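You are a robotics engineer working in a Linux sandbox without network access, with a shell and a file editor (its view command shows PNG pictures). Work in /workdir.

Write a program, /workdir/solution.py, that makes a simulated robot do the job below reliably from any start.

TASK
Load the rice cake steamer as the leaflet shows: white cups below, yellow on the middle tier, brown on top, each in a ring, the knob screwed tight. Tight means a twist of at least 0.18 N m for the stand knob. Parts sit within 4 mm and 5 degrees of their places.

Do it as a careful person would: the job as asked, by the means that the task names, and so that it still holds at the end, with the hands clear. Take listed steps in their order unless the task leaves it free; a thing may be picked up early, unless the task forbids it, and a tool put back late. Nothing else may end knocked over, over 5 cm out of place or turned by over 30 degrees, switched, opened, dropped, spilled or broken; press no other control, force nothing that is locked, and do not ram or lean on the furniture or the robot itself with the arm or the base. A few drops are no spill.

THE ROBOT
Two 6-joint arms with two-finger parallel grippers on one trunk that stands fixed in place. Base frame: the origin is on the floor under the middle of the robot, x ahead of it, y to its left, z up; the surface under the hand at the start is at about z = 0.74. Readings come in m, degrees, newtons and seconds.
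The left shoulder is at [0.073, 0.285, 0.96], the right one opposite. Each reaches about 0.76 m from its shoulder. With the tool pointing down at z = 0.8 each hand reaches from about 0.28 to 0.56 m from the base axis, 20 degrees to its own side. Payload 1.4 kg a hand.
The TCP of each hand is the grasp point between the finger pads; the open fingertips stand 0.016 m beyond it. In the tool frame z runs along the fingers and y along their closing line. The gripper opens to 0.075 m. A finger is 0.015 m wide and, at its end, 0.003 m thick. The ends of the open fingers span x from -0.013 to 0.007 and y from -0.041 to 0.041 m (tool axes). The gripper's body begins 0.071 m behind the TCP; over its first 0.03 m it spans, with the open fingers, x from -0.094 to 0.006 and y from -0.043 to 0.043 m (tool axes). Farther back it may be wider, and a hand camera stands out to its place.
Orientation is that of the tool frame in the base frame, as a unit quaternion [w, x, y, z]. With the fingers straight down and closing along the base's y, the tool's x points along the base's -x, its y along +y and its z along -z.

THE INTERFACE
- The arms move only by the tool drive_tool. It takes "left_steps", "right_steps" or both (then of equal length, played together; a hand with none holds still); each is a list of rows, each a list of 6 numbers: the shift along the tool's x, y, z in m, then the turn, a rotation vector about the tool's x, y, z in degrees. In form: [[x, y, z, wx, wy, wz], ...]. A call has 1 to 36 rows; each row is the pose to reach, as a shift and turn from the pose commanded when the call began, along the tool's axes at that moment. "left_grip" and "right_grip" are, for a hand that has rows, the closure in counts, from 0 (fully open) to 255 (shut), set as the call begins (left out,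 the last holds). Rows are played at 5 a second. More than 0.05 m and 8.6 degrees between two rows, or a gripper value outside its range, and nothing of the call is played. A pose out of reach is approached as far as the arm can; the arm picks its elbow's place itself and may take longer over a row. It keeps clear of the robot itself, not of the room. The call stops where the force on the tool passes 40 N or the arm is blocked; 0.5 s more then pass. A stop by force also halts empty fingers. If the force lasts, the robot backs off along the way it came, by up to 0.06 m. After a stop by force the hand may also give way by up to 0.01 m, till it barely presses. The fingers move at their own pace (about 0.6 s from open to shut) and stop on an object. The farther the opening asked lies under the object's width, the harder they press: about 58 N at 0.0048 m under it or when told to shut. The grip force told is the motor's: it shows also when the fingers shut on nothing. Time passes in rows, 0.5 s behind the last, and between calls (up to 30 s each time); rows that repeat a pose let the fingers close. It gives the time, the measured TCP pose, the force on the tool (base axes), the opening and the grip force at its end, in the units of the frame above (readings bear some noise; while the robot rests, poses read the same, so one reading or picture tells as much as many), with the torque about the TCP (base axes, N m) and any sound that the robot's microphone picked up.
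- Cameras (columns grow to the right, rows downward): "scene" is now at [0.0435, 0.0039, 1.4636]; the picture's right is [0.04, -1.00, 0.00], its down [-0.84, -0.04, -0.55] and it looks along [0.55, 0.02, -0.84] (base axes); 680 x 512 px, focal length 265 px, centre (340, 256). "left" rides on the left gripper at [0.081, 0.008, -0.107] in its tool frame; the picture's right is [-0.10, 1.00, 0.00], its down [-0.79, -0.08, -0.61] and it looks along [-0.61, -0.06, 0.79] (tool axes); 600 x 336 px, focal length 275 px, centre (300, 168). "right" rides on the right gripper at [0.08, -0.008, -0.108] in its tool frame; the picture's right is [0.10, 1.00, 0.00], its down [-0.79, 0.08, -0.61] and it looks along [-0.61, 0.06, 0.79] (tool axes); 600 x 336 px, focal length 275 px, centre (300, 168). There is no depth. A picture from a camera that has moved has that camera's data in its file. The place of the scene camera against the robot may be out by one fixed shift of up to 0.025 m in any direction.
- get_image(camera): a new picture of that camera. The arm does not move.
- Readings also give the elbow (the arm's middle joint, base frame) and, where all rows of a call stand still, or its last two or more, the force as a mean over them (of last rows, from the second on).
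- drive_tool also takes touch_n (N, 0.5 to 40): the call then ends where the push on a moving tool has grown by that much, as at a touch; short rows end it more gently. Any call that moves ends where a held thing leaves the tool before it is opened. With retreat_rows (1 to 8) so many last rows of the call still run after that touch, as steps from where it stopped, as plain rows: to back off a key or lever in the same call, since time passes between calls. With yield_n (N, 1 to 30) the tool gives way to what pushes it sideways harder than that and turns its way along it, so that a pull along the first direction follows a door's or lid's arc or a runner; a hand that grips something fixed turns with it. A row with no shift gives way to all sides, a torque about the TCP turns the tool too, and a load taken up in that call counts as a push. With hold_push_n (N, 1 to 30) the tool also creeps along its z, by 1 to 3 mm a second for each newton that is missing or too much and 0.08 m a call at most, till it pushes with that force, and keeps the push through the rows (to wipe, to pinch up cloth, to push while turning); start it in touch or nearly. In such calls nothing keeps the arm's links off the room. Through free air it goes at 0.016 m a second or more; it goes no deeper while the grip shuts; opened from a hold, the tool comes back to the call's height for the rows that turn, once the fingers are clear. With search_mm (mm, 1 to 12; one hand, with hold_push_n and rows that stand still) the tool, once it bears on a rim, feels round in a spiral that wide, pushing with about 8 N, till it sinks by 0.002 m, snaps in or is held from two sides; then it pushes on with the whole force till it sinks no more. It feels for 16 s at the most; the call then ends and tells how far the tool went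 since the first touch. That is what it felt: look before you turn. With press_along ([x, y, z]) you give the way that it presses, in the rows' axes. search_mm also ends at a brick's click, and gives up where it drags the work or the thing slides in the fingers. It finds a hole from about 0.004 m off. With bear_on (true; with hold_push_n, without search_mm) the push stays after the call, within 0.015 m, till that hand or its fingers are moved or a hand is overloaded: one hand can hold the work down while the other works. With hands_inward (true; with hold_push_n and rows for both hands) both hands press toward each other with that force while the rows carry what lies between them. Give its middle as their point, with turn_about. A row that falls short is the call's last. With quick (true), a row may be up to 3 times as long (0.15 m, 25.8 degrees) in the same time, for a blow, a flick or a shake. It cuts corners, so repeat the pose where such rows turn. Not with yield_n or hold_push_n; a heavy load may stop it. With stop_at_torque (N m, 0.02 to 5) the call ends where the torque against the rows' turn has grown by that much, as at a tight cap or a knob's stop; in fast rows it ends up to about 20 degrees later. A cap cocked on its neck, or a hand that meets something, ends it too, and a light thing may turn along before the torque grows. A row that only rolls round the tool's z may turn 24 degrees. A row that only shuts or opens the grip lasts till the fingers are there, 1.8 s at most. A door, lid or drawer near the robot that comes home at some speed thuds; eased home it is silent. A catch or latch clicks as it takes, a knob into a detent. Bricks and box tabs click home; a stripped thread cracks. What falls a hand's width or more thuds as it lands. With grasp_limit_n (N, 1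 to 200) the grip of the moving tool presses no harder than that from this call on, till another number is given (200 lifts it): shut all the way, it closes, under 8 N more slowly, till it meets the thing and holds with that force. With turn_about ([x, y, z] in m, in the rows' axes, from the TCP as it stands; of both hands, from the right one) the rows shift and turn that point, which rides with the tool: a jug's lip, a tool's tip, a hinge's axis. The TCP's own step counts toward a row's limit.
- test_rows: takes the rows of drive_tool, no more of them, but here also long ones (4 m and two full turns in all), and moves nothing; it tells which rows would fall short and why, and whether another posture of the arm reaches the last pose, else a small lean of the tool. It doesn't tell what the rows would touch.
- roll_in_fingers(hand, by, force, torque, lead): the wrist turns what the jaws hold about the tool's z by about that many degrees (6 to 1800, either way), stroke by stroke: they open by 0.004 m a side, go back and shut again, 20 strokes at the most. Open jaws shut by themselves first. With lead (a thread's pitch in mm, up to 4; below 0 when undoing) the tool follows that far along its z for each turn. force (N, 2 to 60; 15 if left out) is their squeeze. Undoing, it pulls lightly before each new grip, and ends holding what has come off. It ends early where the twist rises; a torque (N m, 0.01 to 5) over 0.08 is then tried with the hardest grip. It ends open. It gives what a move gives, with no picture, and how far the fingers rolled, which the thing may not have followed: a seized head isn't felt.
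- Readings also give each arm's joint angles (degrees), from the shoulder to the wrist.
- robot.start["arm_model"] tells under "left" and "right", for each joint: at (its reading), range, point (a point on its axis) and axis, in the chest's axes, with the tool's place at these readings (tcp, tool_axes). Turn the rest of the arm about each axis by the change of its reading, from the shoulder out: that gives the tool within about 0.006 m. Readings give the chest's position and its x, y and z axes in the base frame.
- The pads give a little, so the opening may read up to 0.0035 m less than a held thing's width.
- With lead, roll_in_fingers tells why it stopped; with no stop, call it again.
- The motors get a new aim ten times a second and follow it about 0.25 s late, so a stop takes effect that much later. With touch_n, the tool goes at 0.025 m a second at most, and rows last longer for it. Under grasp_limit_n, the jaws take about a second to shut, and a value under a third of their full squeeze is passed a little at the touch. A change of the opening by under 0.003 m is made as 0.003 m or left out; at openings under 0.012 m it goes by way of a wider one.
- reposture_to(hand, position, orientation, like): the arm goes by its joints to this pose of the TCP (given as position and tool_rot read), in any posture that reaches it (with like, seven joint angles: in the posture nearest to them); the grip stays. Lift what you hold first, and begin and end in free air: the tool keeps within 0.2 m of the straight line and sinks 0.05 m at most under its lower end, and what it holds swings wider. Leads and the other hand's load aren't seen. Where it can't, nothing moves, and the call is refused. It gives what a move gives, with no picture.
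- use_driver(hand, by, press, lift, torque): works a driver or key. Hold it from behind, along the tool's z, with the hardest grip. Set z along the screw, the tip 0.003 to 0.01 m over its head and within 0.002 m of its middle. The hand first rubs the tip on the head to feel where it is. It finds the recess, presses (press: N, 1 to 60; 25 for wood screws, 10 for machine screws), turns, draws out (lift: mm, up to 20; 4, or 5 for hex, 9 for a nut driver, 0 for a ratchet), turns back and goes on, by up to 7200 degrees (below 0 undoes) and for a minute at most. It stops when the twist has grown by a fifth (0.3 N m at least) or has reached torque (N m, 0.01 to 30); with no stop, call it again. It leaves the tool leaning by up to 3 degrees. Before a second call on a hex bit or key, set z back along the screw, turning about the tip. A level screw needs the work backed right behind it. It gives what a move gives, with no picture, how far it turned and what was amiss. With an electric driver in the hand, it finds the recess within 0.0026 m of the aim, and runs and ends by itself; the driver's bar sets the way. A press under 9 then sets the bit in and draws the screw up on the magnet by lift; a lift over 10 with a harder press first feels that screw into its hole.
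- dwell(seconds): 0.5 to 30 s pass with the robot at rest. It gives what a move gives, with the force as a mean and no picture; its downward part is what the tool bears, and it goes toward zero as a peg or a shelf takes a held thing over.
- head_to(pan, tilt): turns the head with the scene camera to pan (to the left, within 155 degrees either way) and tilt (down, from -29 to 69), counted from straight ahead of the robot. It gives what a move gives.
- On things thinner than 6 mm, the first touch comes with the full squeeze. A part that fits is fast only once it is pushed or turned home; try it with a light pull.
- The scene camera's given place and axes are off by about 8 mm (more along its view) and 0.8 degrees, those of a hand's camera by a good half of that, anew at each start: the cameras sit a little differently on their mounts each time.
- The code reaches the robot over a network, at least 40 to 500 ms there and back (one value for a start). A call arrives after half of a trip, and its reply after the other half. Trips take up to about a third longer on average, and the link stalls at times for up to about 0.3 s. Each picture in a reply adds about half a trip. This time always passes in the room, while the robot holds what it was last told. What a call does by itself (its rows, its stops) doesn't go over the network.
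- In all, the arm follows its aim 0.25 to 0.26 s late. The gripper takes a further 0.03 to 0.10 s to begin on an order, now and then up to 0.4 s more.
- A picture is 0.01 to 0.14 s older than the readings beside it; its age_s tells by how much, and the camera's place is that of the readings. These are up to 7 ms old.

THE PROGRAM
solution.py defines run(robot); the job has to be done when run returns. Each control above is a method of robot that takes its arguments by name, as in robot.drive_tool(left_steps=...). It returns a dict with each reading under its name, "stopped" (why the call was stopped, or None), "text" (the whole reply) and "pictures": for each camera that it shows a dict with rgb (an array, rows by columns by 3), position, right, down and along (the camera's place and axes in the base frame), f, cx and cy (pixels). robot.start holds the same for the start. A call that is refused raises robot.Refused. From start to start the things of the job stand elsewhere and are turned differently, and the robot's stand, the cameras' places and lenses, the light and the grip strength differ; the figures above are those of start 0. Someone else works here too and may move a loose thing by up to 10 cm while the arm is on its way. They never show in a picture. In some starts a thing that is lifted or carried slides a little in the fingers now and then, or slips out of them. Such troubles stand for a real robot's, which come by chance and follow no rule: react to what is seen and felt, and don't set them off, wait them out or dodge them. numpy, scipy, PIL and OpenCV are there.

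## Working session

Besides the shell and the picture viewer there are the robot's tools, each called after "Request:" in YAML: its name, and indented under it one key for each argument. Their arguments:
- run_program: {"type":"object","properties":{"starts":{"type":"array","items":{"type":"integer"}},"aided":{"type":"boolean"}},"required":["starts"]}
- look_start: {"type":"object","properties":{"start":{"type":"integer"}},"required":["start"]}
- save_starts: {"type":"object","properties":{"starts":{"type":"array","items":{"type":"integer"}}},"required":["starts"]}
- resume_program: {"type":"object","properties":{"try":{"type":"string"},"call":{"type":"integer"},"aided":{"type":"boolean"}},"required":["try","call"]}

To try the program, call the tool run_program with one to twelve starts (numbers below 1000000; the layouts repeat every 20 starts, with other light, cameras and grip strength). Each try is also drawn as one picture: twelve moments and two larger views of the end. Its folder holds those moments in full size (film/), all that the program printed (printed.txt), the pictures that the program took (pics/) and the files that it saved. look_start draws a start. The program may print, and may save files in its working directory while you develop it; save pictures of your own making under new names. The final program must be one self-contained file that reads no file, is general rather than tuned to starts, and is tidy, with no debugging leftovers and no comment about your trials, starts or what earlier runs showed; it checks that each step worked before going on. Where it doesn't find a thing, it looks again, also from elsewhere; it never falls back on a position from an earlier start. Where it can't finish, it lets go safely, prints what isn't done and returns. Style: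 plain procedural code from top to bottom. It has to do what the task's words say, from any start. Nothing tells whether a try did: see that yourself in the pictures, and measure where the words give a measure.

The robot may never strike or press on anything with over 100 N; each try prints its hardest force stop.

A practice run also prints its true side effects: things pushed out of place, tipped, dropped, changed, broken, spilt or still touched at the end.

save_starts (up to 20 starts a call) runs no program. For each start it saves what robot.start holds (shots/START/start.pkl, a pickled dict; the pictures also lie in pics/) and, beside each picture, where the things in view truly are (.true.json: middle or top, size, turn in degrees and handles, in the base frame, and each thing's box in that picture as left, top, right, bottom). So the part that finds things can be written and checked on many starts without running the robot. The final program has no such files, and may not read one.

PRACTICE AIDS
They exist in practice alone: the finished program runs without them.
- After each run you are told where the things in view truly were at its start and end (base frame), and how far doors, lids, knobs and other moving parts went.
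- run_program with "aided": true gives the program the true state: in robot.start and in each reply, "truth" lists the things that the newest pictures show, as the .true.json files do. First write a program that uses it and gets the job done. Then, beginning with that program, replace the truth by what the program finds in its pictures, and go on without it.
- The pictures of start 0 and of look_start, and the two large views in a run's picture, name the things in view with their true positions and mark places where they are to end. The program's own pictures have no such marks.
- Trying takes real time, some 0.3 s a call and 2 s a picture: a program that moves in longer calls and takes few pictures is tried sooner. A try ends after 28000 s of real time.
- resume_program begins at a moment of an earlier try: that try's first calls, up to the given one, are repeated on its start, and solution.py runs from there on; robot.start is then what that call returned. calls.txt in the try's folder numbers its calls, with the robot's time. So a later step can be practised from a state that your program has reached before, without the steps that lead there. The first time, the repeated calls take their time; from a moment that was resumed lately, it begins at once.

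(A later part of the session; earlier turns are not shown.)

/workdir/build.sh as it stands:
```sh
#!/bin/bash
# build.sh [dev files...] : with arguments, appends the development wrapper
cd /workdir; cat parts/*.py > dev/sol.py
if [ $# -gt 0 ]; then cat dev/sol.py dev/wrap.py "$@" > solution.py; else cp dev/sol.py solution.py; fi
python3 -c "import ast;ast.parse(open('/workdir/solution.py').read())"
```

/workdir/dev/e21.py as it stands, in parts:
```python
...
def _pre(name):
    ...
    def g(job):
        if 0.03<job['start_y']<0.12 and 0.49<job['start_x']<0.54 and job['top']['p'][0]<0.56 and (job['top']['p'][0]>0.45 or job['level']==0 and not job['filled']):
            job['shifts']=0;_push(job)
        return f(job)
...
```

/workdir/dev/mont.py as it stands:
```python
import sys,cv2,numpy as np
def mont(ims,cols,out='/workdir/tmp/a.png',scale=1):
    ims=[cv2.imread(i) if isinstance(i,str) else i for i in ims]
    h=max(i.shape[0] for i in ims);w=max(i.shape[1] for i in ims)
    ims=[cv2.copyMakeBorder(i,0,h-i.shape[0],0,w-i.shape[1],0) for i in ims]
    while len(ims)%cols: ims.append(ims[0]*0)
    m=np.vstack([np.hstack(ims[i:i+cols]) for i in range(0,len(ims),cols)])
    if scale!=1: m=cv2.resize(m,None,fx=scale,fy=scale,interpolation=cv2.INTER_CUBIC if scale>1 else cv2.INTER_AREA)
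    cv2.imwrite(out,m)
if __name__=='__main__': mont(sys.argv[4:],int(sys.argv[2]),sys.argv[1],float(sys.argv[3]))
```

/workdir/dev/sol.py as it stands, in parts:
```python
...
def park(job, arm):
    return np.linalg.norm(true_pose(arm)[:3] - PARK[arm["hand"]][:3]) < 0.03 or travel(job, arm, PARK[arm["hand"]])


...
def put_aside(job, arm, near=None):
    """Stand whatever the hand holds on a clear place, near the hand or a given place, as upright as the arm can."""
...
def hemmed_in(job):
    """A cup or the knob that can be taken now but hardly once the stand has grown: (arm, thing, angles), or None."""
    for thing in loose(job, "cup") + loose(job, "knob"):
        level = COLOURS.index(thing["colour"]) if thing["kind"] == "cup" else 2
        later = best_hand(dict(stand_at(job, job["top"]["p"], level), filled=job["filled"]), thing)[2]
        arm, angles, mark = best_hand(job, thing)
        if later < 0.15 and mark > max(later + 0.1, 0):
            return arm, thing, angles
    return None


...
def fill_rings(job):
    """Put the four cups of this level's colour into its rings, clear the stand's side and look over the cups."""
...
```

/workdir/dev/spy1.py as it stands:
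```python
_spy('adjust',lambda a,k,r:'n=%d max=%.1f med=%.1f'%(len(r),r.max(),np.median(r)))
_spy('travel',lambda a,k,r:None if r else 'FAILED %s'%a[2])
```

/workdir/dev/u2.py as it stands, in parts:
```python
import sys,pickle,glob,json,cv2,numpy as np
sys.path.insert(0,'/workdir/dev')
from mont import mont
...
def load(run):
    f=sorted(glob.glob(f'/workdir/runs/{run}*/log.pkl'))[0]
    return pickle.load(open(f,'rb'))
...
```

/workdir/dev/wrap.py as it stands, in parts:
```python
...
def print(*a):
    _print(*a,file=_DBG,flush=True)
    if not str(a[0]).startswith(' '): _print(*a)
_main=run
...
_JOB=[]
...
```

```bash
cd /workdir; python3 - <<'E'
import sys
sys.path.insert(0,'/workdir/dev'); from ed import *
sub('70_cups','if later < 0.15 and mark > max(later + 0.1, 0):','if later < 0.35 and mark > max(1.5 * later + 0.1, 0):')
E
cat dev/e15.py | head -40; cat dev/wrap.py | head -70; cd dev; python3 - <<'E'
from u2 import *
for run,cs in (('049_start169',range(112,124)),('049_start182',range(548,553))):
    L=load(run);log=L['log']
    for c in cs:
        n,k,r,st=log[c-1];print(c,n,len(k.get('right_steps',[])),r.get('right_position'),r.get('right_joint angles'),r.get('right_opening'),'far' if 'as far' in r['text'] else '')
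E
grep -v 'trim True\|see_top True\|see_again  True\|stops so far\|check_ring True\|plan_stroke' ../runs/049_start169/debug.txt | sed -n '/\[1[01][0-9]\]/,/\[14[0-9]\]/p' | cut -c1-200
```

```text
_N=[0]
_so=shut_on
def shut_on(job,arm,thing):
    up=lean(thing['R'])<10
    ok=_so(job,arm,thing)
    if ok and up:
        _N[0]+=1
        if _N[0] in (1,3):
            pose=raised(true_pose(arm),0.03)
            for dt,ds in ((45,0),(-45,0),(0,35),(0,-35),(35,0),(-35,0),(25,0),(-25,0)) if _N[0]==1 else ((0,40),(0,-40),(-45,0),(45,0),(0,30),(0,-30),(30,0),(-30,0)):
                g=pose+[0,0,0,0,dt,ds]
                if joint_room(arm,g)>0 and -40<g[4]<58: straight(job,arm,g);break
            drive(job,arm,[arm['aim']]*4,opening=0.07);grip(job,arm,30)
            T=[t for t in arm['reply'].get('truth',[]) if 'cup' in t['name'] and t['tilt']>5]
            print('drop',len(_LOG),[(t['centre'].__repr__(),t['tilt']) for t in T])
            return holding(job,arm)
    return ok
_CAP=1100
def dev_main(robot):
    job=new_job(robot)
    print('cal',find_steamer(job));print('filled',fill_rings(job))

# ======================= development wrapper =======================
import pickle as _pk, time as _tm, types as _ty, traceback as _tb
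_LOG=[]
_print=print
_DBG=open('debug.txt','w')
def print(*a):
    _print(*a,file=_DBG,flush=True)
    if not str(a[0]).startswith(' '): _print(*a)
_main=run
def _spy(name,show):
    f=globals()[name]
    def g(*a,**k):
        t=_tm.process_time();r=f(*a,**k);s=show(a,k,r)
        if s is not None: print('  [%d] %s %s (%.1fs)'%(len(_LOG),name,s,_tm.process_time()-t))
        return r
    globals()[name]=g
def _state(job):
    d={k:v for k,v in job.items() if k not in('robot','mat')}
    d['arms']={h:{k:v for k,v in a.items() if k!='reply'} for h,a in job['arms'].items()}
    return _pk.dumps(d)
_JOB=[]
_nj=new_job
def new_job(robot):
    _JOB.append(_nj(robot));return _JOB[-1]
def _proxy(robot):
    P=_ty.SimpleNamespace(start=robot.start,Refused=robot.Refused)
    def mk(n):
        def f(**k):
            r=getattr(robot,n)(**k)
            _LOG.append((n,k,r,_state(_JOB[-1]) if _JOB and n=='get_image' else None))
            if n!='get_image':
                x=[l for l in r['text'].split('\n') if not l.startswith(('left_','right_','time_s','chest','head pan')) and 'joints allow' not in l]
                if x or r['stopped']: print('  [%d] %s'%(len(_LOG),n),r['stopped'],x)
            return r
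        return f
    for n in ('drive_tool','get_image','reposture_to','head_to','dwell','test_rows','roll_in_fingers'): setattr(P,n,mk(n))
    return P
np.set_printoptions(precision=4,suppress=True,linewidth=170)
def run(robot):
    try: (globals().get('dev_main') or _main)(_proxy(robot))
    except Exception: print(_tb.format_exc()[-900:])
    finally: _pk.dump(dict(start=robot.start,log=_LOG,end=_state(_JOB[-1]) if _JOB else None,mat=_JOB[-1].get('mat') if _JOB else None),open('log.pkl','wb'))
def _save(job,name='state.pkl'):
    d={k:v for k,v in job.items() if k!='robot'}
    d['arms']={h:dict(a,reply={k:v for k,v in a['reply'].items() if k!='pictures'}) for h,a in job['arms'].items()}
    _pk.dump(d,open('state_%d.pkl'%len(_LOG),'wb'));print('saved at call',len(_LOG))
def _restore(robot,path):
    job=_pk.load(open(path,'rb'));job['robot']=robot;_JOB.append(job);return job
112 drive_tool 7 [0.3949, 0.0155, 0.7962] [39.5, 55.4, 0.0, 65.1, 56.3, 89.5, 40.5] 0.0453 
113 drive_tool 4 [0.3953, 0.0157, 0.7971] [39.5, 55.3, 0.0, 65.0, 56.3, 89.5, 40.5] 0.0622 
114 drive_tool 8 [0.3951, 0.0136, 0.8412] [39.3, 52.2, 0.0, 60.5, 64.1, 89.4, 40.5] 0.0622 
115 dwell 0 [0.3952, 0.0137, 0.8414] [39.3, 52.2, 0.0, 60.4, 64.1, 89.4, 40.5] 0.0622 
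116 get_image 0 None None None 
117 drive_tool 15 [0.1972, -0.231, 0.8233] [18.5, 1.8, 0.0, 143.2, 40.6, 86.7, 16.4] 0.0683 far
118 reposture_to 0 [0.1986, -0.2308, 0.8229] [18.4, 1.8, 0.0, 143.3, 40.3, 86.7, 16.0] 0.0683 
119 drive_tool 6 [0.1986, -0.2309, 0.8229] [18.4, 1.8, 0.0, 143.3, 40.3, 86.7, 16.0] 0.0683 far
120 reposture_to 0 [0.1984, -0.2309, 0.8228] [18.4, 1.8, 0.0, 143.3, 40.3, 86.7, 16.0] 0.0683 
121 drive_tool 6 [0.1985, -0.2311, 0.8228] [18.3, 1.8, 0.0, 143.4, 40.3, 86.7, 16.0] 0.0683 far
122 reposture_to 0 [0.1983, -0.2311, 0.8227] [18.4, 1.8, 0.0, 143.4, 40.3, 86.7, 16.0] 0.0683 
123 drive_tool 9 [0.1943, -0.2363, 0.8263] [10.5, 24.5, 0.0, 127.7, 57.0, 80.2, 12.9] 0.0683 
548 get_image 0 None None None 
549 drive_tool 0 [0.2477, -0.3763, 0.9895] [-19.4, -8.7, 0.0, 110.0, 75.5, 90.8, -9.4] 0.0618 
550 drive_tool 26 [0.2202, 0.1934, 0.8263] [72.1, 53.9, 0.0, 60.7, 46.4, 87.0, -12.5] 0.0518 far
551 reposture_to 0 [0.221, 0.1937, 0.8271] [72.0, 53.9, 0.0, 60.7, 46.3, 87.0, -12.5] 0.0518 
552 drive_tool 27 [0.2493, -0.3797, 0.99] [-19.7, -8.6, 0.0, 109.7, 75.1, 91.1, -10.7] 0.0518 
  [109] see_again held True 0.52 [-1.   0.2  0.6] lean 2.4
  [112] sink n=1 off [-0.4  0.4  1. ]
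  [116] plan_move right white [ 0.194 -0.24   0.778] take [ 2. -5.] leave [12. -5.] ring None (5.2s)
  [117] drive_tool None ["right hand out of reach, approached as far as the arm can: row 11 (row 11: the arm would meet the robot's body; short by 0.008 m and 0.0 degrees)"]
  [117] travel FAILED [ 0.1897 -0.2397  0.8232  1.8134 -5.      0.    ] (0.2s)
  [117] take FAILED (0.2s)
  [117] plan_move right white [ 0.194 -0.24   0.778] take [ 2. -5.] leave [12. -5.] ring None (4.9s)
  [119] drive_tool None ["right hand out of reach, approached as far as the arm can: row 1 (row 1: the arm would meet the robot's body; short by 0.005 m and 0.0 degrees)"]
  [119] travel FAILED [ 0.1897 -0.2397  0.8232  1.8134 -5.      0.    ] (0.0s)
  [119] take FAILED (0.0s)
  [119] plan_move right white [ 0.194 -0.24   0.778] take [ 2. -5.] leave [12. -5.] ring None (4.7s)
  [121] drive_tool None ["right hand out of reach, approached as far as the arm can: row 1 (row 1: the arm would meet the robot's body; short by 0.005 m and 0.0 degrees)"]
  [121] travel FAILED [ 0.1897 -0.2397  0.8232  1.8134 -5.      0.    ] (0.0s)
  [121] take FAILED (0.0s)
  [121] plan_move right white [ 0.194 -0.24   0.778] take [ -6. -30.] leave [-18. -30.] ring None (5.0s)
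  [135] sink n=1 off [-1.6 -0.1 -0.7]
  [137] set_down [ 0.312 -0.072  0.75 ] [-18. -30.  -0.] lean 1
  [137] plan_move left white [ 0.307 -0.076  0.778] take [-57.   5.] leave [-2.  5.] ring 0 (0.2s)
  [154] see_again held True 0.51 [-0.8 -0.   0.1] lean 1.1
  [158] sink n=1 off [-0.2 -0.2  1. ]
  [166] fill_rings True (41.7s)
 STEP add_tier t=367 call 166
  [166] plan_tier left [0.271 0.39  0.754] take [-14. -25.] leave [-144.  -25.] (0.1s)
  [180] see_again held True 12.00 [-0.1  0.3 -0.2] lean 1.1
  [183] sink n=1 off [1.1 0.5 0.4]
  [185] see_again held True 12.00 [ 0. -0.  0.] lean 1.5
  [185] feel_for_post True (0.3s)
  [189] sink n=1 off [ 0.8 -1.6  1.7]
  [193] slide_down True (0.1s)
 STEP fill_rings t=423 call 193
  [193] plan_move right yellow [ 0.368 -0.262  0.778] take [15.  5.] leave [93.  5.] ring 2 (0.3s)
  [209] see_again held True 0.72 [-0.1  0.1 -0.3] lean 1.0
  [214] sink n=1 off [-0.7 -0.5 -0.9]
  [219] plan_move right yellow [ 0.417 -0.338  0.779] take [-6. 15.] leave [49. 15.] ring 1 (0.3s)
  [233] see_again held True 0.57 [-0.1  0.4 -0.2] lean 1.3
  [236] sink n=1 off [-1.4 -0.7 -1.7]
  [240] plan_move right yellow [ 0.344 -0.334  0.779] take [-7. 20.] leave [50. 20.] ring 3 (0.2s)
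  [253] see_again held True 0.60 [ 0.3  1.1 -2. ] lean 0.6
  [255] sink n=1 off [-0.6 -0.1 -3.4]
  [259] plan_move right yellow [ 0.345 -0.174  0.777] take [24.  5.] leave [-32.   5.] ring 0 (0.1s)
  [272] see_again held True 0.60 [-0.1  0.3  0. ] lean 1.8
  [276] sink n=1 off [ 0.1 -0.9 -1.2]
  [285] check_ring None 0.67 [-0.3 -0.3  0.5] lean 1.2 (0.1s)
  [288] fill_rings True (9.7s)
 STEP add_tier t=622 call 288
  [288] plan_tier left [0.421 0.254 0.753] take [-7. 10.] leave [-31.  10.] (0.1s)
  [298] straight True off [4.4 1.  4.6] room 46.3 (0.0s)
  [301] see_again held True 14.00 [ 0.  -0.5  0.1] lean 0.8
  [306] sink n=1 off [ 0.  -0.5 -0.8]
  [308] see_again held True 14.00 [-0.  0. -0.] lean 1.7
  [308] feel_for_post True (0.3s)
  [313] sink n=2 off [ 1.3 -0.2  2.4]
  [317] slide_down True (0.1s)
 STEP fill_rings t=675 call 317
  [317] plan_move right brown [ 0.468 -0.081  0.778] take [28.  5.] leave [50.  5.] ring 2 (0.3s)
  [332] see_again held True 0.50 [-0.7 -0.  -0.8] lean 1.9
  [335] sink n=1 off [-0.6 -0.  -1.1]
  [339] plan_move right brown [ 0.376 -0.099  0.777] take [ 2. 10.] leave [-2. 10.] ring 3 (0.2s)
  [353] see_again held True 0.58 [ 0.1  0.1 -0.6] lean 2.2
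  [357] sink n=1 off [ 0.  -0.5 -2. ]
  [361] plan_move right brown [ 0.369 -0.419  0.77 ] take [-21.  20.] leave [49. 20.] ring 0 (0.1s)
  [376] see_again held True 0.59 [0.  0.4 0.2] lean 2.4
  [378] sink n=1 off [ 0.5 -1.2 -2.4]
  [382] plan_move right brown [ 0.27  -0.343  0.777] take [-64.  15.] leave [123.  15.] ring 1 (0.1s)
  [397] see_again held True 0.69 [-0.6  0.6 -0.5] lean 1.7
  [401] sink n=1 off [-0.5  0.5 -1.1]
  [412] check_ring None 0.62 [-0.7 -1.2  0.1] lean 1.4 (0.0s)
  [416] fill_rings True (7.7s)
 STEP fit_knob t=880 call 416
  [416] plan_move left knob [0.221 0.067 0.775] take [-78. -25.] leave [-136.  -25.] ring post (0.2s)
  [429] see_again held True 0.44 [-0.3 -0.1 -0.3] lean 3.1
  [435] sink n=2 off [-0.  -1.1  4.6]
  [437] see_again held True 0.39 [ 0.1 -0.2  1. ] lean 6.1
  [440] see_again held True 0.42 [-0.1  0.4  0.8] lean 2.6
  [445] sink n=2 off [ 0.3 -2.8 -1.5]
  [447] see_again held True 0.42 [ 0.2 -0.  -1.1] lean 1.8
  [447] feel_for_post True (1.5s)
  [565] drive_tool stopped in row 7 (left hand): the torque grew by the amount asked; the commanded pose is now the measured one ['stopped in row 7 (left hand): the torque grew by the amount asked; th
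  [582] tighten 0.52 (0.1s)
  [585] screw_down 0.52 (0.8s)
  [588] knob_is_home True (0.1s)
The steamer is loaded and its knob is tight.
```

```bash
cd /workdir; sed -n 584,592p runs/049_start169/calls.txt; cat > dev/e22.py <<'E'
def dev_main(robot):
    L=_pk.load(open('/workdir/runs/049_start169/log.pkl','rb'))
    job=_pk.loads(L['log'][587][3]);job.update(robot=robot,mat=L['mat'],knob_on=True,clutter=[]);_JOB.append(job)
    for a in job['arms'].values(): a['reply']=robot.start
    print('filled',fill_rings(job))
    for arm in job["arms"].values():
        put_aside(job, arm);park(job, arm)
E
./build.sh dev/spy1.py dev/spy2.py dev/e22.py
```

```text
584 1274.9 s drive_tool
585 1277.4 s drive_tool
586 1279.5 s drive_tool
587 1280.9 s dwell
588 1281.2 s get_image
589 1285.6 s drive_tool
590 1287.8 s drive_tool
```

```bash
cd /workdir; cat > dev/e22.py <<'E'
def dev_main(robot):
    if robot.start['time_s']<100: return _main(robot)
    L=_pk.load(open('/workdir/runs/049_start169/log.pkl','rb'))
    job=_pk.loads(L['log'][587][3]);job.update(robot=robot,mat=L['mat'],knob_on=True,clutter=[],start_x=0,start_y=0);_JOB.append(job)
    for a in job['arms'].values(): a['reply']=robot.start
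    print('filled',fill_rings(job))
    for arm in job["arms"].values():
        put_aside(job, arm);park(job, arm)
E
cat dev/cap.py; sed -i "s/0.03<job\['start_y'\]<0.12 and 0.49<job\['start_x'\]<0.54/0.099<job['start_y']<0.12 and 0.49<job['start_x']<0.54/" dev/e21.py; ./build.sh dev/spy1.py dev/spy2.py dev/cap.py dev/e21.py dev/e22.py
```

```text
_CAP=3200
_tr0=take_readings
def take_readings(job,reply):
    _tr0(job,reply)
    if reply['time_s']>_CAP: raise SystemError('time cap')
def _stepsave(name):
    f=globals()[name]
    def g(job):
        print(' STEP %s t=%.0f call %d'%(name,job['arms']['left']['reply']['time_s'],len(_LOG)))
        _pk.dump({**{k:v for k,v in job.items() if k!='robot'},'arms':{h:dict(a,reply={k:v for k,v in a['reply'].items() if k!='pictures'}) for h,a in job['arms'].items()}},open('state_%d.pkl'%len(_LOG),'wb'))
        return f(job)
    globals()[name]=g
for _n in ('fill_rings','add_tier','fit_knob'): _stepsave(_n)
```

Request:
resume_program:
  try: "049_start169"
  call: 587
  aided: true

```text
start 169: the program ran to its end; ended at 1430 s after 67 calls; force stops 0; side effects: none; picture: runs/050_start169/film.png
truly, at the start (base frame, m): steamer stand middle [0.365, 0.053, 0.829], turned -90.0 degrees; white batter cup middle [0.195, -0.241, 0.764], turned -41.0 degrees; white batter cup middle [0.266, -0.127, 0.764], turned 143.0 degrees; white batter cup middle [0.458, -0.175, 0.764], turned 128.0 degrees; white batter cup middle [0.44, -0.252, 0.764], turned 90.0 degrees; steamer tier middle [0.42, 0.253, 0.771], turned -70.0 degrees; yellow batter cup middle [0.418, -0.336, 0.764], turned 19.0 degrees; yellow batter cup middle [0.345, -0.332, 0.764], turned 90.0 degrees; yellow batter cup middle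 [0.345, -0.172, 0.764], turned 90.0 degrees; yellow batter cup middle [0.37, -0.263, 0.764], turned 17.0 degrees; steamer tier middle [0.27, 0.388, 0.771], turned -50.0 degrees; brown batter cup middle [0.272, -0.344, 0.764], turned -129.0 degrees; brown batter cup middle [0.376, -0.096, 0.764], turned 157.0 degrees; brown batter cup middle [0.471, -0.078, 0.764], turned 62.0 degrees; brown batter cup middle [0.369, -0.414, 0.754], turned -97.0 degrees; stand knob middle [0.222, 0.066, 0.762], turned 74.0 degrees
truly, at the end (base frame, m): steamer stand middle [0.363, 0.054, 0.829], turned -92.0 degrees; white batter cup middle [0.397, 0.016, 0.785], turned 78.0 degrees; steamer tier middle [0.363, 0.055, 0.873], turned -86.0 degrees; yellow batter cup middle [0.327, 0.093, 0.827], turned 93.0 degrees; steamer tier middle [0.362, 0.054, 0.831], turned 177.0 degrees; brown batter cup middle [0.322, 0.089, 0.869], turned 63.0 degrees; brown batter cup middle [0.4, 0.021, 0.869], turned 157.0 degrees; brown batter cup middle [0.329, 0.017, 0.869], turned -5.0 degrees; brown batter cup middle [0.396, 0.094, 0.869], turned -23.0 degrees; stand knob middle [0.363, 0.054, 0.906], turned -20.0 degrees; green napkin middle [0.538, -0.514, 0.763], its own corners [[0.553, -0.517, 0.741], [0.571, -0.41, 0.741], [0.506, -0.445, 0.754], [0.521, -0.633, 0.741]], 23% lying open
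filled True
```

```bash
cd /workdir; grep -v 'trim True\|see_top True\|stops so far' runs/050_start169/debug.txt | cut -c1-200
```

```text
 STEP fill_rings t=1281 call 0
  [3] check_ring None 0.25 [-7.5  0.6 -4. ] lean 0.5 (0.1s)
  [3] check_ring True 0.42 [-0.1  0.6 -0.7] lean 2.4 (0.0s)
  [3] check_ring True 0.68 [-2.1  0.9  0.6] lean 0.8 (0.0s)
  [3] check_ring None 0.69 [-1.4  0.4 -0.1] lean 1.4 (0.0s)
  [6] check_ring False 0.61 [-11.9  -4.5  -6.4] lean 21.3 (0.1s)
  [6] check_ring True 0.65 [-0.9  0.3 -1.4] lean 1.8 (0.1s)
  [6] plan_move None (0.0s)
  [6] righting_grip left [0.316 0.012 0.877] lean 21 -> [-90.   1.   1.] 0.62 (0.0s)
  [6] righting_grip right [0.316 0.012 0.877] lean 21 -> [81. 19. -6.] 0.40 (0.0s)
  [6] crosswise_grip left -> [-169.    0.    0.] -0.040 (0.0s)
  [6] crosswise_grip right -> [163.   0.   0.] -0.041 (0.0s)
  [9] see_again  False 0.30 [ 5.7 11.9  0.2] lean 21.3
  [9] find_fallen_cup 0.47 [0.32  0.018 0.874] dir -161 lean 63 (0.9s)
  [9] take FAILED (2.0s)
  [13] survey True n=1 missing [] (2.8s)
  [13] righting_grip left [0.308 0.014 0.88 ] lean 63 -> [-162.  -23.   -1.] 0.50 (0.0s)
  [13] righting_grip right [0.308 0.014 0.88 ] lean 63 -> [18. 33.  1.] 0.45 (0.0s)
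  [13] crosswise_grip left -> [-160.    0.    0.] 0.021 (0.0s)
  [13] crosswise_grip right -> [36.  0.  0.] 0.022 (0.0s)
  [18] see_again  True 0.54 [ 0.8 -1.1 -0.5] lean 60.1
  [21] see_again  True 0.54 [-1.1 -0.4 -0.6] lean 59.7
  [28] see_again held True 0.57 [ 0.8  0.4 -0.1] lean 60.1
  [31] sink n=1 off [-0.9 -0.3 -1.1]
  [33] set_down [0.408 0.192 0.75 ] [-115.   35.    0.] lean 3
  [33] plan_move left brown [0.404 0.193 0.778] take [28.  5.] leave [-122.    5.] ring 2 (0.1s)
  [37] see_again  True 0.73 [-0.   0.  -0.2] lean 1.1
  [41] see_again  True 0.68 [ 0.7  1.  -0.5] lean 0.5
  [49] see_again held True 0.58 [-0.5 -0.1 -0.6] lean 1.8
  [54] sink n=1 off [-0.  -0.4 -0.7]
  [59] check_ring True 0.68 [ 0.4  1.4 -0.5] lean 0.4 (0.1s)
  [63] check_ring True 0.44 [-0.   0.5 -0.5] lean 2.8 (0.1s)
  [63] check_ring True 0.66 [-2.   1.1  0.3] lean 0.6 (0.0s)
  [63] check_ring None 0.65 [-1.7  0.5  0.3] lean 0.5 (0.0s)
  [63] check_ring True 0.67 [0.2 1.8 0.2] lean 0.3 (0.0s)
  [66] check_ring True 0.59 [-1.9  0.4 -0.8] lean 3.8 (0.1s)
  [66] fill_rings True (11.3s)
filled True
```

```bash
cd /workdir; cat parts/10_kin.py parts/20_cam.py; sed -n 1,120p parts/25_rims.py
```

```text
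# ---------------------------------------------------------------- geometry

def turn(axis, angle):
    """Rotations about the x, y or z axis (0, 1, 2)."""
    c, s = np.cos(np.radians(angle)), np.sin(np.radians(angle))
    R = np.zeros(np.shape(angle) + (3, 3))
    i, j = (axis + 1) % 3, (axis + 2) % 3
    R[..., axis, axis] = 1
    R[..., i, i] = R[..., j, j] = c
    R[..., j, i], R[..., i, j] = s, -s
    return R


def from_rotvec(w):
    return cv2.Rodrigues(np.radians(np.asarray(w, float)))[0]


def to_rotvec(R):
    return Rotation.from_matrix(R).as_rotvec(degrees=True)


def wrap(angle, period=360.0):
    return (angle + period / 2) % period - period / 2


def bearing(v):
    return np.degrees(np.arctan2(v[..., 1], v[..., 0]))


def lean(R):
    """The angle between a thing's own axis and the vertical."""
    return float(np.degrees(np.arccos(np.clip(R[2, 2], -1, 1))))


def flat_distance(a, b):
    return float(np.hypot(a[0] - b[0], a[1] - b[1]))


def axes_of(pose):
    return turn(2, pose[..., 3]) @ turn(1, -pose[..., 4]) @ turn(0, pose[..., 5]) @ DOWN


def pose_of(p, R):
    M = R @ DOWN
    angles = np.stack([np.arctan2(M[..., 1, 0], M[..., 0, 0]), np.arcsin(np.clip(M[..., 2, 0], -1, 1)),
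                       np.arctan2(M[..., 2, 1], M[..., 2, 2])], -1)
    return np.concatenate([np.broadcast_to(p, angles.shape), np.degrees(angles)], -1)


def raised(pose, height):
    return pose + np.array([0, 0, height, 0, 0, 0])


def forward(hand, q):
    """The TCP's place and axes at the joint angles q."""
    slew, upper = turn(2, q[..., 0]), turn(1, q[..., 1])
    fore, link = turn(1, q[..., 1] + q[..., 2] - 90), turn(1, q[..., 1] + q[..., 2] + q[..., 3] - 180)
    wrist = np.array([0.02, 0, 0]) + upper @ (UP * UPPER_ARM) + fore @ FOREARM - link @ (UP * WRIST_LINK)
    R = slew @ link @ turn(0, q[..., 4]) @ turn(2, q[..., 5]) @ DOWN
    return SHOULDER[hand] + (slew @ wrist[..., None])[..., 0] + R @ WRIST_TO_TCP, R


def inverse(hand, p, R):
    """The joint angles for a place and axes; out of reach, the elbow comes out straight."""
    wrist = p - R @ WRIST_TO_TCP - SHOULDER[hand]
    slew = bearing(wrist)
    M = turn(2, -slew) @ R @ DOWN
    pitch = np.arctan2(M[..., 0, 2], M[..., 2, 2])
    r = np.hypot(wrist[..., 0], wrist[..., 1]) - 0.02 + WRIST_LINK * np.sin(pitch)
    z = wrist[..., 2] + WRIST_LINK * np.cos(pitch)
    fore = np.linalg.norm(FOREARM)
    bend = np.arccos(np.clip((r * r + z * z - UPPER_ARM ** 2 - fore ** 2) / (2 * UPPER_ARM * fore), -1, 1))
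    shoulder = np.arctan2(r, z) - np.arctan2(fore * np.sin(bend), UPPER_ARM + fore * np.cos(bend))
    elbow = bend + np.arctan2(FOREARM[2], FOREARM[0])
    return np.degrees(np.stack([np.radians(slew), shoulder, elbow, pitch + np.pi - shoulder - elbow,
                                -np.arcsin(np.clip(M[..., 1, 2], -1, 1)),
                                np.arctan2(M[..., 1, 0], M[..., 1, 1])], -1))


def joint_error(errors, q):
    """How far the links stand from what the motors read: fixed offsets and sag under gravity."""
    sag = np.zeros(np.shape(q))
    sag[..., 1] = errors[6] * (np.sin(np.radians(q[..., 1])) - 0.3)
    sag[..., 3] = errors[7] * np.sin(np.radians(q[..., 1] + q[..., 2] + q[..., 3]))
    return errors[:6] + sag


def real_forward(hand, errors, q):
    """As forward, with the joints' errors and the tilt and shift of the arm's foot."""
    p, R = forward(hand, q + joint_error(errors, q))
    foot = from_rotvec([*errors[8:10], 0])
    return SHOULDER[hand] + errors[10:13] + (p - SHOULDER[hand]) @ foot.T, foot @ R


def true_place(arm, q=None):
    return real_forward(arm["hand"], arm["errors"], arm["q"] if q is None else q)


def true_pose(arm):
    return pose_of(*true_place(arm))


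def joints_for(arm, pose):
    """The joint angles that bring the real hand to a pose."""
    hand, errors = arm["hand"], arm["errors"]
    foot = from_rotvec([*errors[8:10], 0])
    q = inverse(hand, SHOULDER[hand] + (pose[..., :3] - SHOULDER[hand] - errors[10:13]) @ foot, foot.T @ axes_of(pose))
    return q - joint_error(errors, q - joint_error(errors, q))


def joint_room(arm, poses):
    """For each pose, the least distance of any joint from its limits, at the motors or at the links."""
    motors, links = [np.minimum(q - JOINT_LOW, JOINT_HIGH - q).min(-1)
                     for q in (joints_for(arm, poses), inverse(arm["hand"], poses[..., :3], axes_of(poses)))]
    return np.minimum(motors, links + 2)


# ---------------------------------------------------------------- pictures

def make_view(picture):
    u, _, vt = np.linalg.svd(np.array([picture["right"], picture["down"], picture["along"]], float).T)
    return {"rgb": picture["rgb"].astype(np.float32), "p": np.array(picture["position"], float), "R": u @ vt,
            "f": picture["f"], "c": np.array([picture["cx"] - 0.5, picture["cy"] - 0.5])}


def project(view, points):
    q = (np.asarray(points) - view["p"]) @ view["R"]
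    return view["f"] * q[..., :2] / np.maximum(q[..., 2:], 1e-3) + view["c"]


def in_picture(view, points, margin):
    pixels = project(view, points)
    return ((pixels > margin) & (pixels < np.array(view["rgb"].shape[1::-1]) - margin)).all(-1)


def onto_plane(view, pixels, z):
    """The points at the height z that these pixels show."""
    d = (np.asarray(pixels, float) - view["c"]) / view["f"]
    d = np.concatenate([d, np.ones(d.shape[:-1] + (1,))], -1) @ view["R"].T
    return view["p"] + d * (z - view["p"][2]) / d[..., 2:]


def sample(image, pixels):
    """The image at sub-pixel places (rows, columns, 2); zero outside it."""
    pixels = pixels.astype(np.float32)
    return cv2.remap(image, pixels[..., 0], pixels[..., 1], cv2.INTER_LINEAR, borderValue=0)


def warmth(rgb):
    """Red against blue: below zero on the mat, near zero on steel, above it on wood and batter."""
    return np.log((rgb[..., 0] + 6) / (rgb[..., 2] + 6))


def disc(radius):
    return cv2.getStructuringElement(cv2.MORPH_ELLIPSE, (2 * radius + 1, 2 * radius + 1))


def dark_spots(view, p, R, half):
    """Spots the size of a steam hole on the plane (p, R): their places on it and their pixels."""
    step = 0.0006
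    g = np.arange(-half, half, step)
    X, Y = np.meshgrid(g, g)
    grey = sample(view["rgb"].mean(2) + 4, project(view, p + X[..., None] * R[:, 0] + Y[..., None] * R[:, 1]))
    inside = cv2.erode((grey > 0).astype(np.uint8), disc(7), borderValue=0) > 0
    soft = cv2.GaussianBlur(grey, (0, 0), 1.2)
    dip = cv2.GaussianBlur(1 - soft / np.maximum(cv2.morphologyEx(soft, cv2.MORPH_CLOSE, disc(8)), 1), (0, 0), 2)
    peaks = (dip == cv2.dilate(dip, disc(5))) & (dip > 0.08) & inside
    yy, xx = np.mgrid[-9:10, -9:10]
    rr = np.hypot(xx, yy)
    around = (rr > 7) & (rr < 9.5)
    slope = np.linalg.pinv(np.c_[np.ones(around.sum()), xx[around], yy[around]])
    spots = []
    for y, x in np.argwhere(peaks[9:-9, 9:-9]) + 9:
        patch = soft[y - 9:y + 10, x - 9:x + 10]
        k = slope @ patch[around]
        dark = 1 - patch / np.maximum(k[0] + k[1] * xx + k[2] * yy, 1)
        depth = dark[rr < 2.5].mean()
        if depth > 0.1 and np.percentile(dark[around], 92) < 0.5 * depth:
            weight = np.clip(dark - 0.4 * depth, 0, 0.5 * depth) * (rr < 7.5)
            spots.append(g[[x, y]] + step * np.array([(weight * xx).sum(), (weight * yy).sum()]) / weight.sum())
    spots = np.array(spots).reshape(-1, 2)
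    return spots, project(view, p + spots @ R[:, :2].T)


def pixel_slopes(view, p, R, points):
    """The pixels of a thing's points, and how they change with its shift and turn (radians)."""
    arms = points @ R.T
    q = (arms + p - view["p"]) @ view["R"]
    D = np.zeros((len(points), 2, 3))
    D[:, 0, 0] = D[:, 1, 1] = 1
    D[:, :, 2] = -q[:, :2] / q[:, 2:]
    D = (D * (view["f"] / q[:, 2])[:, None, None]) @ view["R"].T
    return view["f"] * q[:, :2] / q[:, 2:] + view["c"], np.concatenate([D, np.cross(arms[:, None, :], D)], 2)


def belief_rows(p, R, belief):
    """Least-squares rows that hold a thing near the place and axis that it is believed to have."""
    axis, spread, tilt = R[:, 2], np.broadcast_to(belief["spread"], 3), np.radians(belief["tilt"])
    rows = np.zeros((6, 6))
    rows[:3, :3] = np.diag(1 / spread)
    rows[3:, 3:] = (np.eye(3) - np.outer(axis, axis)) / tilt + np.outer(axis, axis)
    return rows, np.r_[(belief["p"] - p) / spread, np.cross(axis, belief["R"][:, 2]) / tilt]


def fit_holes(view, spots, pairs, p, R, belief):
    """The plate's pose, and its covariance, from pairs {hole: spot}."""
    noise = 0.2
    for step in range(6):
        pixels, slopes = pixel_slopes(view, p, R, HOLES[list(pairs)])
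        miss = (spots[list(pairs.values())] - pixels) / noise
        weight = 1 / np.sqrt(1 + (miss ** 2).sum(1) / 4 * (step > 2))
        rows, rest = belief_rows(p, R, belief)
        A = np.vstack([(slopes * weight[:, None, None]).reshape(-1, 6) / noise, rows])
        cov = np.linalg.inv(A.T @ A)
        change = cov @ A.T @ np.r_[(miss * weight[:, None]).ravel(), rest]
        p, R = p + change[:3], from_rotvec(np.degrees(change[3:])) @ R
    return p, R, cov


def grow_match(view, spots, pairs, p, R, belief):
    """Add holes to a match, those first whose pixels are best foretold."""
    for _ in range(8):
        p, R, cov = fit_holes(view, spots, pairs, p, R, belief)
        pixels, slopes = pixel_slopes(view, p, R, HOLES)
        doubt = slopes @ cov @ slopes.transpose(0, 2, 1) + 0.09 * np.eye(2)
        miss = spots[None] - pixels[:, None]
        far = np.einsum("hsi,hij,hsj->hs", miss, np.linalg.inv(doubt), miss)
        fitting = [h for h in np.argsort(np.linalg.det(doubt)) if far[h].min() < 12]
        fresh = [h for h in fitting if h not in pairs][:max(2, len(pairs) // 2)]
        grown = {h: int(far[h].argmin()) for h in fitting if h in pairs or h in fresh}
        if grown == pairs:
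            break
        pairs = grown
        if len(pairs) < 3:
            break
    return pairs, p, R, cov


def find_plate(view, p, R=np.eye(3), reach=0.05, spread=0.03, tilt=5.0, least=7):
    """The pose of a plate within reach of p, from the pattern of its steam holes, or None."""
    belief = {"p": p, "R": R, "spread": spread, "tilt": tilt}
    places, spots = dark_spots(view, p, R, 0.08 + reach)
    if len(places) < least:
        return None
    at, holes = places @ [1, 1j], HOLES[:, :2] @ [1, 1j]
    guesses = []
    for h, k in ((0, 1), (1, 2), (0, 2), (2, 3), (2, 4), (3, 4), (0, 5)):
        scale = (at[None] - at[:, None]) / (holes[k] - holes[h])
        middle = at[:, None] - scale * holes[h]
        for a, b in np.argwhere((abs(abs(scale) - 1) < 0.06 + tilt / 20) & (abs(middle) < reach)):
            miss = abs(middle[a, b] + scale[a, b] * holes[:, None] - at[None]).min(1)
            guesses.append((-np.exp(-miss / 0.003).sum(), {h: a, k: b}, middle[a, b], np.angle(scale[a, b], deg=True)))
    best = ({},)
    for _, pairs, middle, yaw in sorted(guesses, key=lambda guess: guess[0])[:12]:
        match = grow_match(view, spots, pairs, p + R[:, :2] @ [middle.real, middle.imag], R @ turn(2, yaw), belief)
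        best = max(best, match, key=lambda m: len(m[0]))
        if len(best[0]) >= 10:
            break
    if len(best[0]) < min(least, 5):
        return None
    places, spots = dark_spots(view, best[1], best[2], 0.082)
    gaps = np.linalg.norm(HOLES[:, None, :2] - places[None], axis=2)
    pairs = {h: int(gaps[h].argmin()) for h in range(len(HOLES)) if len(places) and gaps[h].min() < 0.001}
    if len(pairs) < 3:
        return None
    pairs, p, found, cov = grow_match(view, spots, pairs, best[1], best[2], belief)
    if len(pairs) < least:
        return None
    quarter = 90 * np.round(bearing((R.T @ found)[:, 0]) / 90)
    return {"p": p, "R": found @ turn(2, -quarter), "cov": cov, "holes": len(pairs)}


def few_holes(view, plate):
    """The small shift of a plate on which two or more of its steam holes agree, or None."""
    gaps = (dark_spots(view, plate["p"], plate["R"], 0.085)[0][:, None] - HOLES[:, :2]).reshape(-1, 2)
    gaps = gaps[np.linalg.norm(gaps, axis=1) < 0.004]
    agreeing = max((gaps[np.linalg.norm(gaps - gap, axis=1) < 0.0015] for gap in gaps), key=len, default=[])
    return agreeing.mean(0) if len(agreeing) >= 2 else None


def finger_outline():
    """Points on the open fingers' outline in tool axes, with the picture's side that is outside."""
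    z = np.linspace(-0.024, 0.013, 20)
    back = np.c_[np.interp(z, [-0.024, 0, 0.01, 0.014], [-0.033, -0.018, -0.0098, -0.0062]), np.full(20, 0.0375), z]
    z = np.linspace(-0.044, 0.013, 20)
    outside = np.interp(z, [-0.045, -0.012, 0.004, 0.016], [0.0587, 0.0447, 0.0417, 0.0396])
    one = np.vstack([back, np.c_[np.full(20, 0.0065), outside, z], np.tile(FINGERTIPS[0], (5, 1))])
    outward = np.repeat([[-1.0, 0.0], [1.0, 0.0], [0.0, -1.0]], [20, 20, 5], axis=0)
    return np.vstack([one, one * [1, -1, 1]]), np.vstack([outward, outward * [-1, 1]])


def find_mount(arm, views):
    """Where the hand's camera really sits on its mount, from the fingers' outline in its pictures."""
    image = cv2.GaussianBlur(np.mean([np.log(v["rgb"].mean(2) + 20) for v in views], 0), (0, 0), 0.6)
    points, outward = finger_outline()
    place, axes = arm["told_mount"]

    def contrast(shifts, twist, gap):
        view = dict(views[0], p=place, R=from_rotvec(twist) @ axes)
        pixels = project(view, points - shifts[:, None])
        step = sample(image, pixels + gap * outward) - sample(image, pixels - gap * outward)
        return np.tanh(step / 0.6).mean(1)

    across, along = np.arange(-0.012, 0.0125, 0.001), np.arange(-0.024, 0.025, 0.002)
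    shifts = np.stack(np.meshgrid(across, across, along), -1).reshape(-1, 3) @ axes.T
    start = np.r_[1000 * shifts[contrast(shifts, np.zeros(3), 2.0).argmax()], 0, 0, 0]
    simplex = start + np.vstack([np.zeros(6), np.diag([1, 1, 1, 0.3, 0.3, 0.3])])
    fit = minimize(lambda x: 0.002 * (x[3:] ** 2).sum() - contrast(x[None, :3] / 1000, x[3:], 0.9)[0],
                   start, method="Nelder-Mead", options={"initial_simplex": simplex})
    return np.r_[fit.x[:3] / 1000, fit.x[3:]], -fit.fun


def edge_fields(view):
    """The picture's sharp colour edges as doubled-angle vectors, weak ones raised: as they are, and softened."""
    if "edges" not in view:
        fine, broad = [[cv2.Scharr(cv2.GaussianBlur(np.sqrt(view["rgb"] / view["rgb"].mean() + 0.05), (0, 0), blur),
                                   cv2.CV_32F, i, 1 - i, scale=1 / 32) for i in (1, 0)] for blur in (0.5, 2.5)]
        size, broad_size = [np.sqrt((gx * gx + gy * gy).sum(2)) + 1e-6 for gx, gy in (fine, broad)]
        sharp = np.maximum(size - 0.8 * broad_size, 0)
        sharp /= np.hypot(cv2.dilate(sharp, disc(1)), 0.025)
        gx, gy = fine
        field = np.dstack([(gx * gx - gy * gy).sum(2), 2 * (gx * gy).sum(2)]) * (sharp / size ** 2)[..., None]
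        view["edges"] = field, 1.5 * cv2.GaussianBlur(field, (0, 0), 1.8)
    return view["edges"]


def edge_marks(view, point, along, half, soft):
    """How well the picture shows lines of some half width at points (camera axes) that run along given ways.

    Gives a mark for each point and the length that its way has in the picture.
    """
    depth = np.maximum(point[2], 0.02)
    u, v = point[:2] / depth
    nx, ny = along[1] - v * along[2], u * along[2] - along[0]
    length = np.hypot(nx, ny) + 1e-9
    nx, ny, half = nx / length, ny / length, np.maximum(view["f"] * half / depth, 0.5)
    u, v = view["f"] * u + view["c"][0], view["f"] * v + view["c"][1]
    field = edge_fields(view)[int(soft)]
    edge = sum(sample(field, np.dstack([u + side * half * nx, v + side * half * ny])) for side in (-1, 1))
    return (edge[..., 0] * (nx * nx - ny * ny) + edge[..., 1] * 2 * nx * ny) / 2, length


def rim_frames(view, centres, axes):
    """Round things in the camera's axes: their centres and axes, the radius across the view and the one along it."""
    c = ((centres - view["p"]) @ view["R"]).astype(np.float32)
    n = np.broadcast_to(axes @ view["R"], c.shape).astype(np.float32)
    a = np.cross(c + np.float32([1e-4, 0, 0]), n)
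    a /= np.linalg.norm(a, axis=1)[:, None]
    return [x.T[..., None] for x in (c, n, a, np.cross(n, a))]


def outline_marks(view, kind, centres, axes, soft=False, spokes=48):
    """How well the picture shows a cup or the knob with its top at each of these centres: its rim and its sides."""
    radius, half, (upper, first), (lower, last), weight = OUTLINES[kind]
    c, n, a, b = rim_frames(view, centres, axes)
    width = np.clip(-(n * c).sum(0) / np.linalg.norm(c, axis=0), 0.1, 1)
    angle = (np.arange(spokes, dtype=np.float32) + 0.5) * 2 * np.pi / spokes
    angle = np.arctan2(np.sqrt(width) * np.sin(angle), np.cos(angle))
    cos, sin = np.cos(angle), np.sin(angle)
    rim = edge_marks(view, c + radius * (cos * a + sin * b), cos * b - sin * a, half, soft)[0].mean(1)
    side, down = np.repeat(np.float32([-1, 1]), 5), np.tile(np.linspace(0, 1, 5, dtype=np.float32), 2)
    slant = side * a * (lower - upper) - n * (last - first)
    wall = edge_marks(view, c + side * a * upper - n * first + down * slant, slant, 0, soft)[0].mean(1)
    return rim + np.clip(weight - width[:, 0], 0, 0.35) * (wall - rim)


def whole_parts(view, centres, axes, soft, spokes):
    """Marks and lengths along all that is in sight of a cup's rim, its foot and its two sides."""
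    c, n, a, b = rim_frames(view, centres, axes)
    away, share = (n * c).sum(0), (np.arange(spokes, dtype=np.float32) + 0.5) / spokes
    limb = np.arccos(np.clip((away * (CUP_R - FOOT_R) / CUP_H - CUP_R) / ((b * c).sum(0) + 1e-6), -1, 1))
    parts = []
    for radius, depth, hidden in ((CUP_R - 0.0004, 0, limb * (away > 0)), (FOOT_R, CUP_H, limb * (away < CUP_H))):
        angle = hidden + 2 * (np.pi - hidden) * share
        parts.append(edge_marks(view, c - depth * n + radius * (np.cos(angle) * b + np.sin(angle) * a),
                                radius * 2 * (np.pi - hidden) * (np.cos(angle) * a - np.sin(angle) * b), 0, soft))
    for side in (-1, 1):
        out = np.cos(limb) * b + side * np.sin(limb) * a
        slant = out * (FOOT_R - CUP_R + 0.001) - n * CUP_H
        parts.append(edge_marks(view, c + out * (CUP_R - 0.001) + share * slant, 1.5 * slant * np.sin(limb), 0, soft))
    return np.array(parts).transpose(1, 0, 2, 3)


def whole_knob(view, centres, axes, soft, spokes):
    """How well the picture shows the knob's silhouette, and its flat top or its hub and bore, whichever is in sight."""
    c, n, a, b = rim_frames(view, centres - KNOB_H / 2 * axes, axes)
    angle = np.linspace(0, 2 * np.pi, 2 * spokes, endpoint=False, dtype=np.float32)
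    sight, cos, sin = c / np.linalg.norm(c, axis=0), np.cos(angle), np.sin(angle)
    away, along, reach = (n * sight).sum(0), np.cross(sight, a, axis=0), 0
    for radius, depth in zip(KNOB_RADII.tolist(), KNOB_DEPTHS.tolist()):
        thin, offset = np.maximum(radius * abs(away), 0.0012), (KNOB_H / 2 - depth) * (n * along).sum(0)
        square, half = (cos / radius) ** 2 + (sin / thin) ** 2, offset * sin / thin ** 2
        root = half ** 2 - square * ((offset / thin) ** 2 - 1)
        reach = np.maximum(reach, (root > 0) * (half + np.sqrt(abs(root))) / square)
    outline = c + reach * (cos * a + sin * along)
    silhouette = edge_marks(view, outline, np.roll(outline, 1, 2) - np.roll(outline, -1, 2), 0, soft)[0].mean(1)
    face = c - np.sign(away) * KNOB_H / 2 * n
    end = [edge_marks(view, face + radius * (cos * a + sin * b), cos * b - sin * a, 0, soft)[0].mean(1)
           for radius in (np.where(away > 0, HUB_R, KNOB_RADII[0]), POST_R)]
    return silhouette + 0.3 * abs(away[:, 0]) * (end[0] + np.sign(away[:, 0]) * end[1] - silhouette)


def whole_marks(view, kind, centres, axes, soft=False, spokes=24):
    """How well the picture shows the whole outline of a cup or the knob in each of these poses."""
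    if kind == "knob":
        return whole_knob(view, centres, axes, soft, spokes)
    marks, lengths = whole_parts(view, centres, axes, soft, spokes)
    return np.minimum((marks * lengths).sum((0, 2)) / lengths.sum((0, 2)), marks[0].mean(1) + 0.08)


def part_marks(view, cup):
    """How well the picture shows a cup's rim, its foot and each of its sides."""
    return whole_parts(view, cup["p"][None], cup["R"][None, :, 2], False, 24)[0].mean((1, 2))


def axes_along(axis):
    """The axes of a thing that leans so that its own vertical is this axis."""
    pivot = np.cross(UP, axis)
    return from_rotvec(pivot / (np.linalg.norm(pivot) + 1e-12) * np.degrees(np.arccos(np.clip(axis[2], -1, 1))))


def facing(view, centres, axes):
    """How squarely things turn their tops to the camera: 1 from straight above, 0 from the side."""
    sight = view["p"] - centres
    return (sight * axes).sum(-1) / np.linalg.norm(sight, axis=-1)


def shows_batter(view, p, R, least=SIDE_ON):
    """Whether a cup in this pose stands, and lets the camera look into it."""
    return lean(R) <= FALLEN and facing(view, p, R[:, 2]) > least
```

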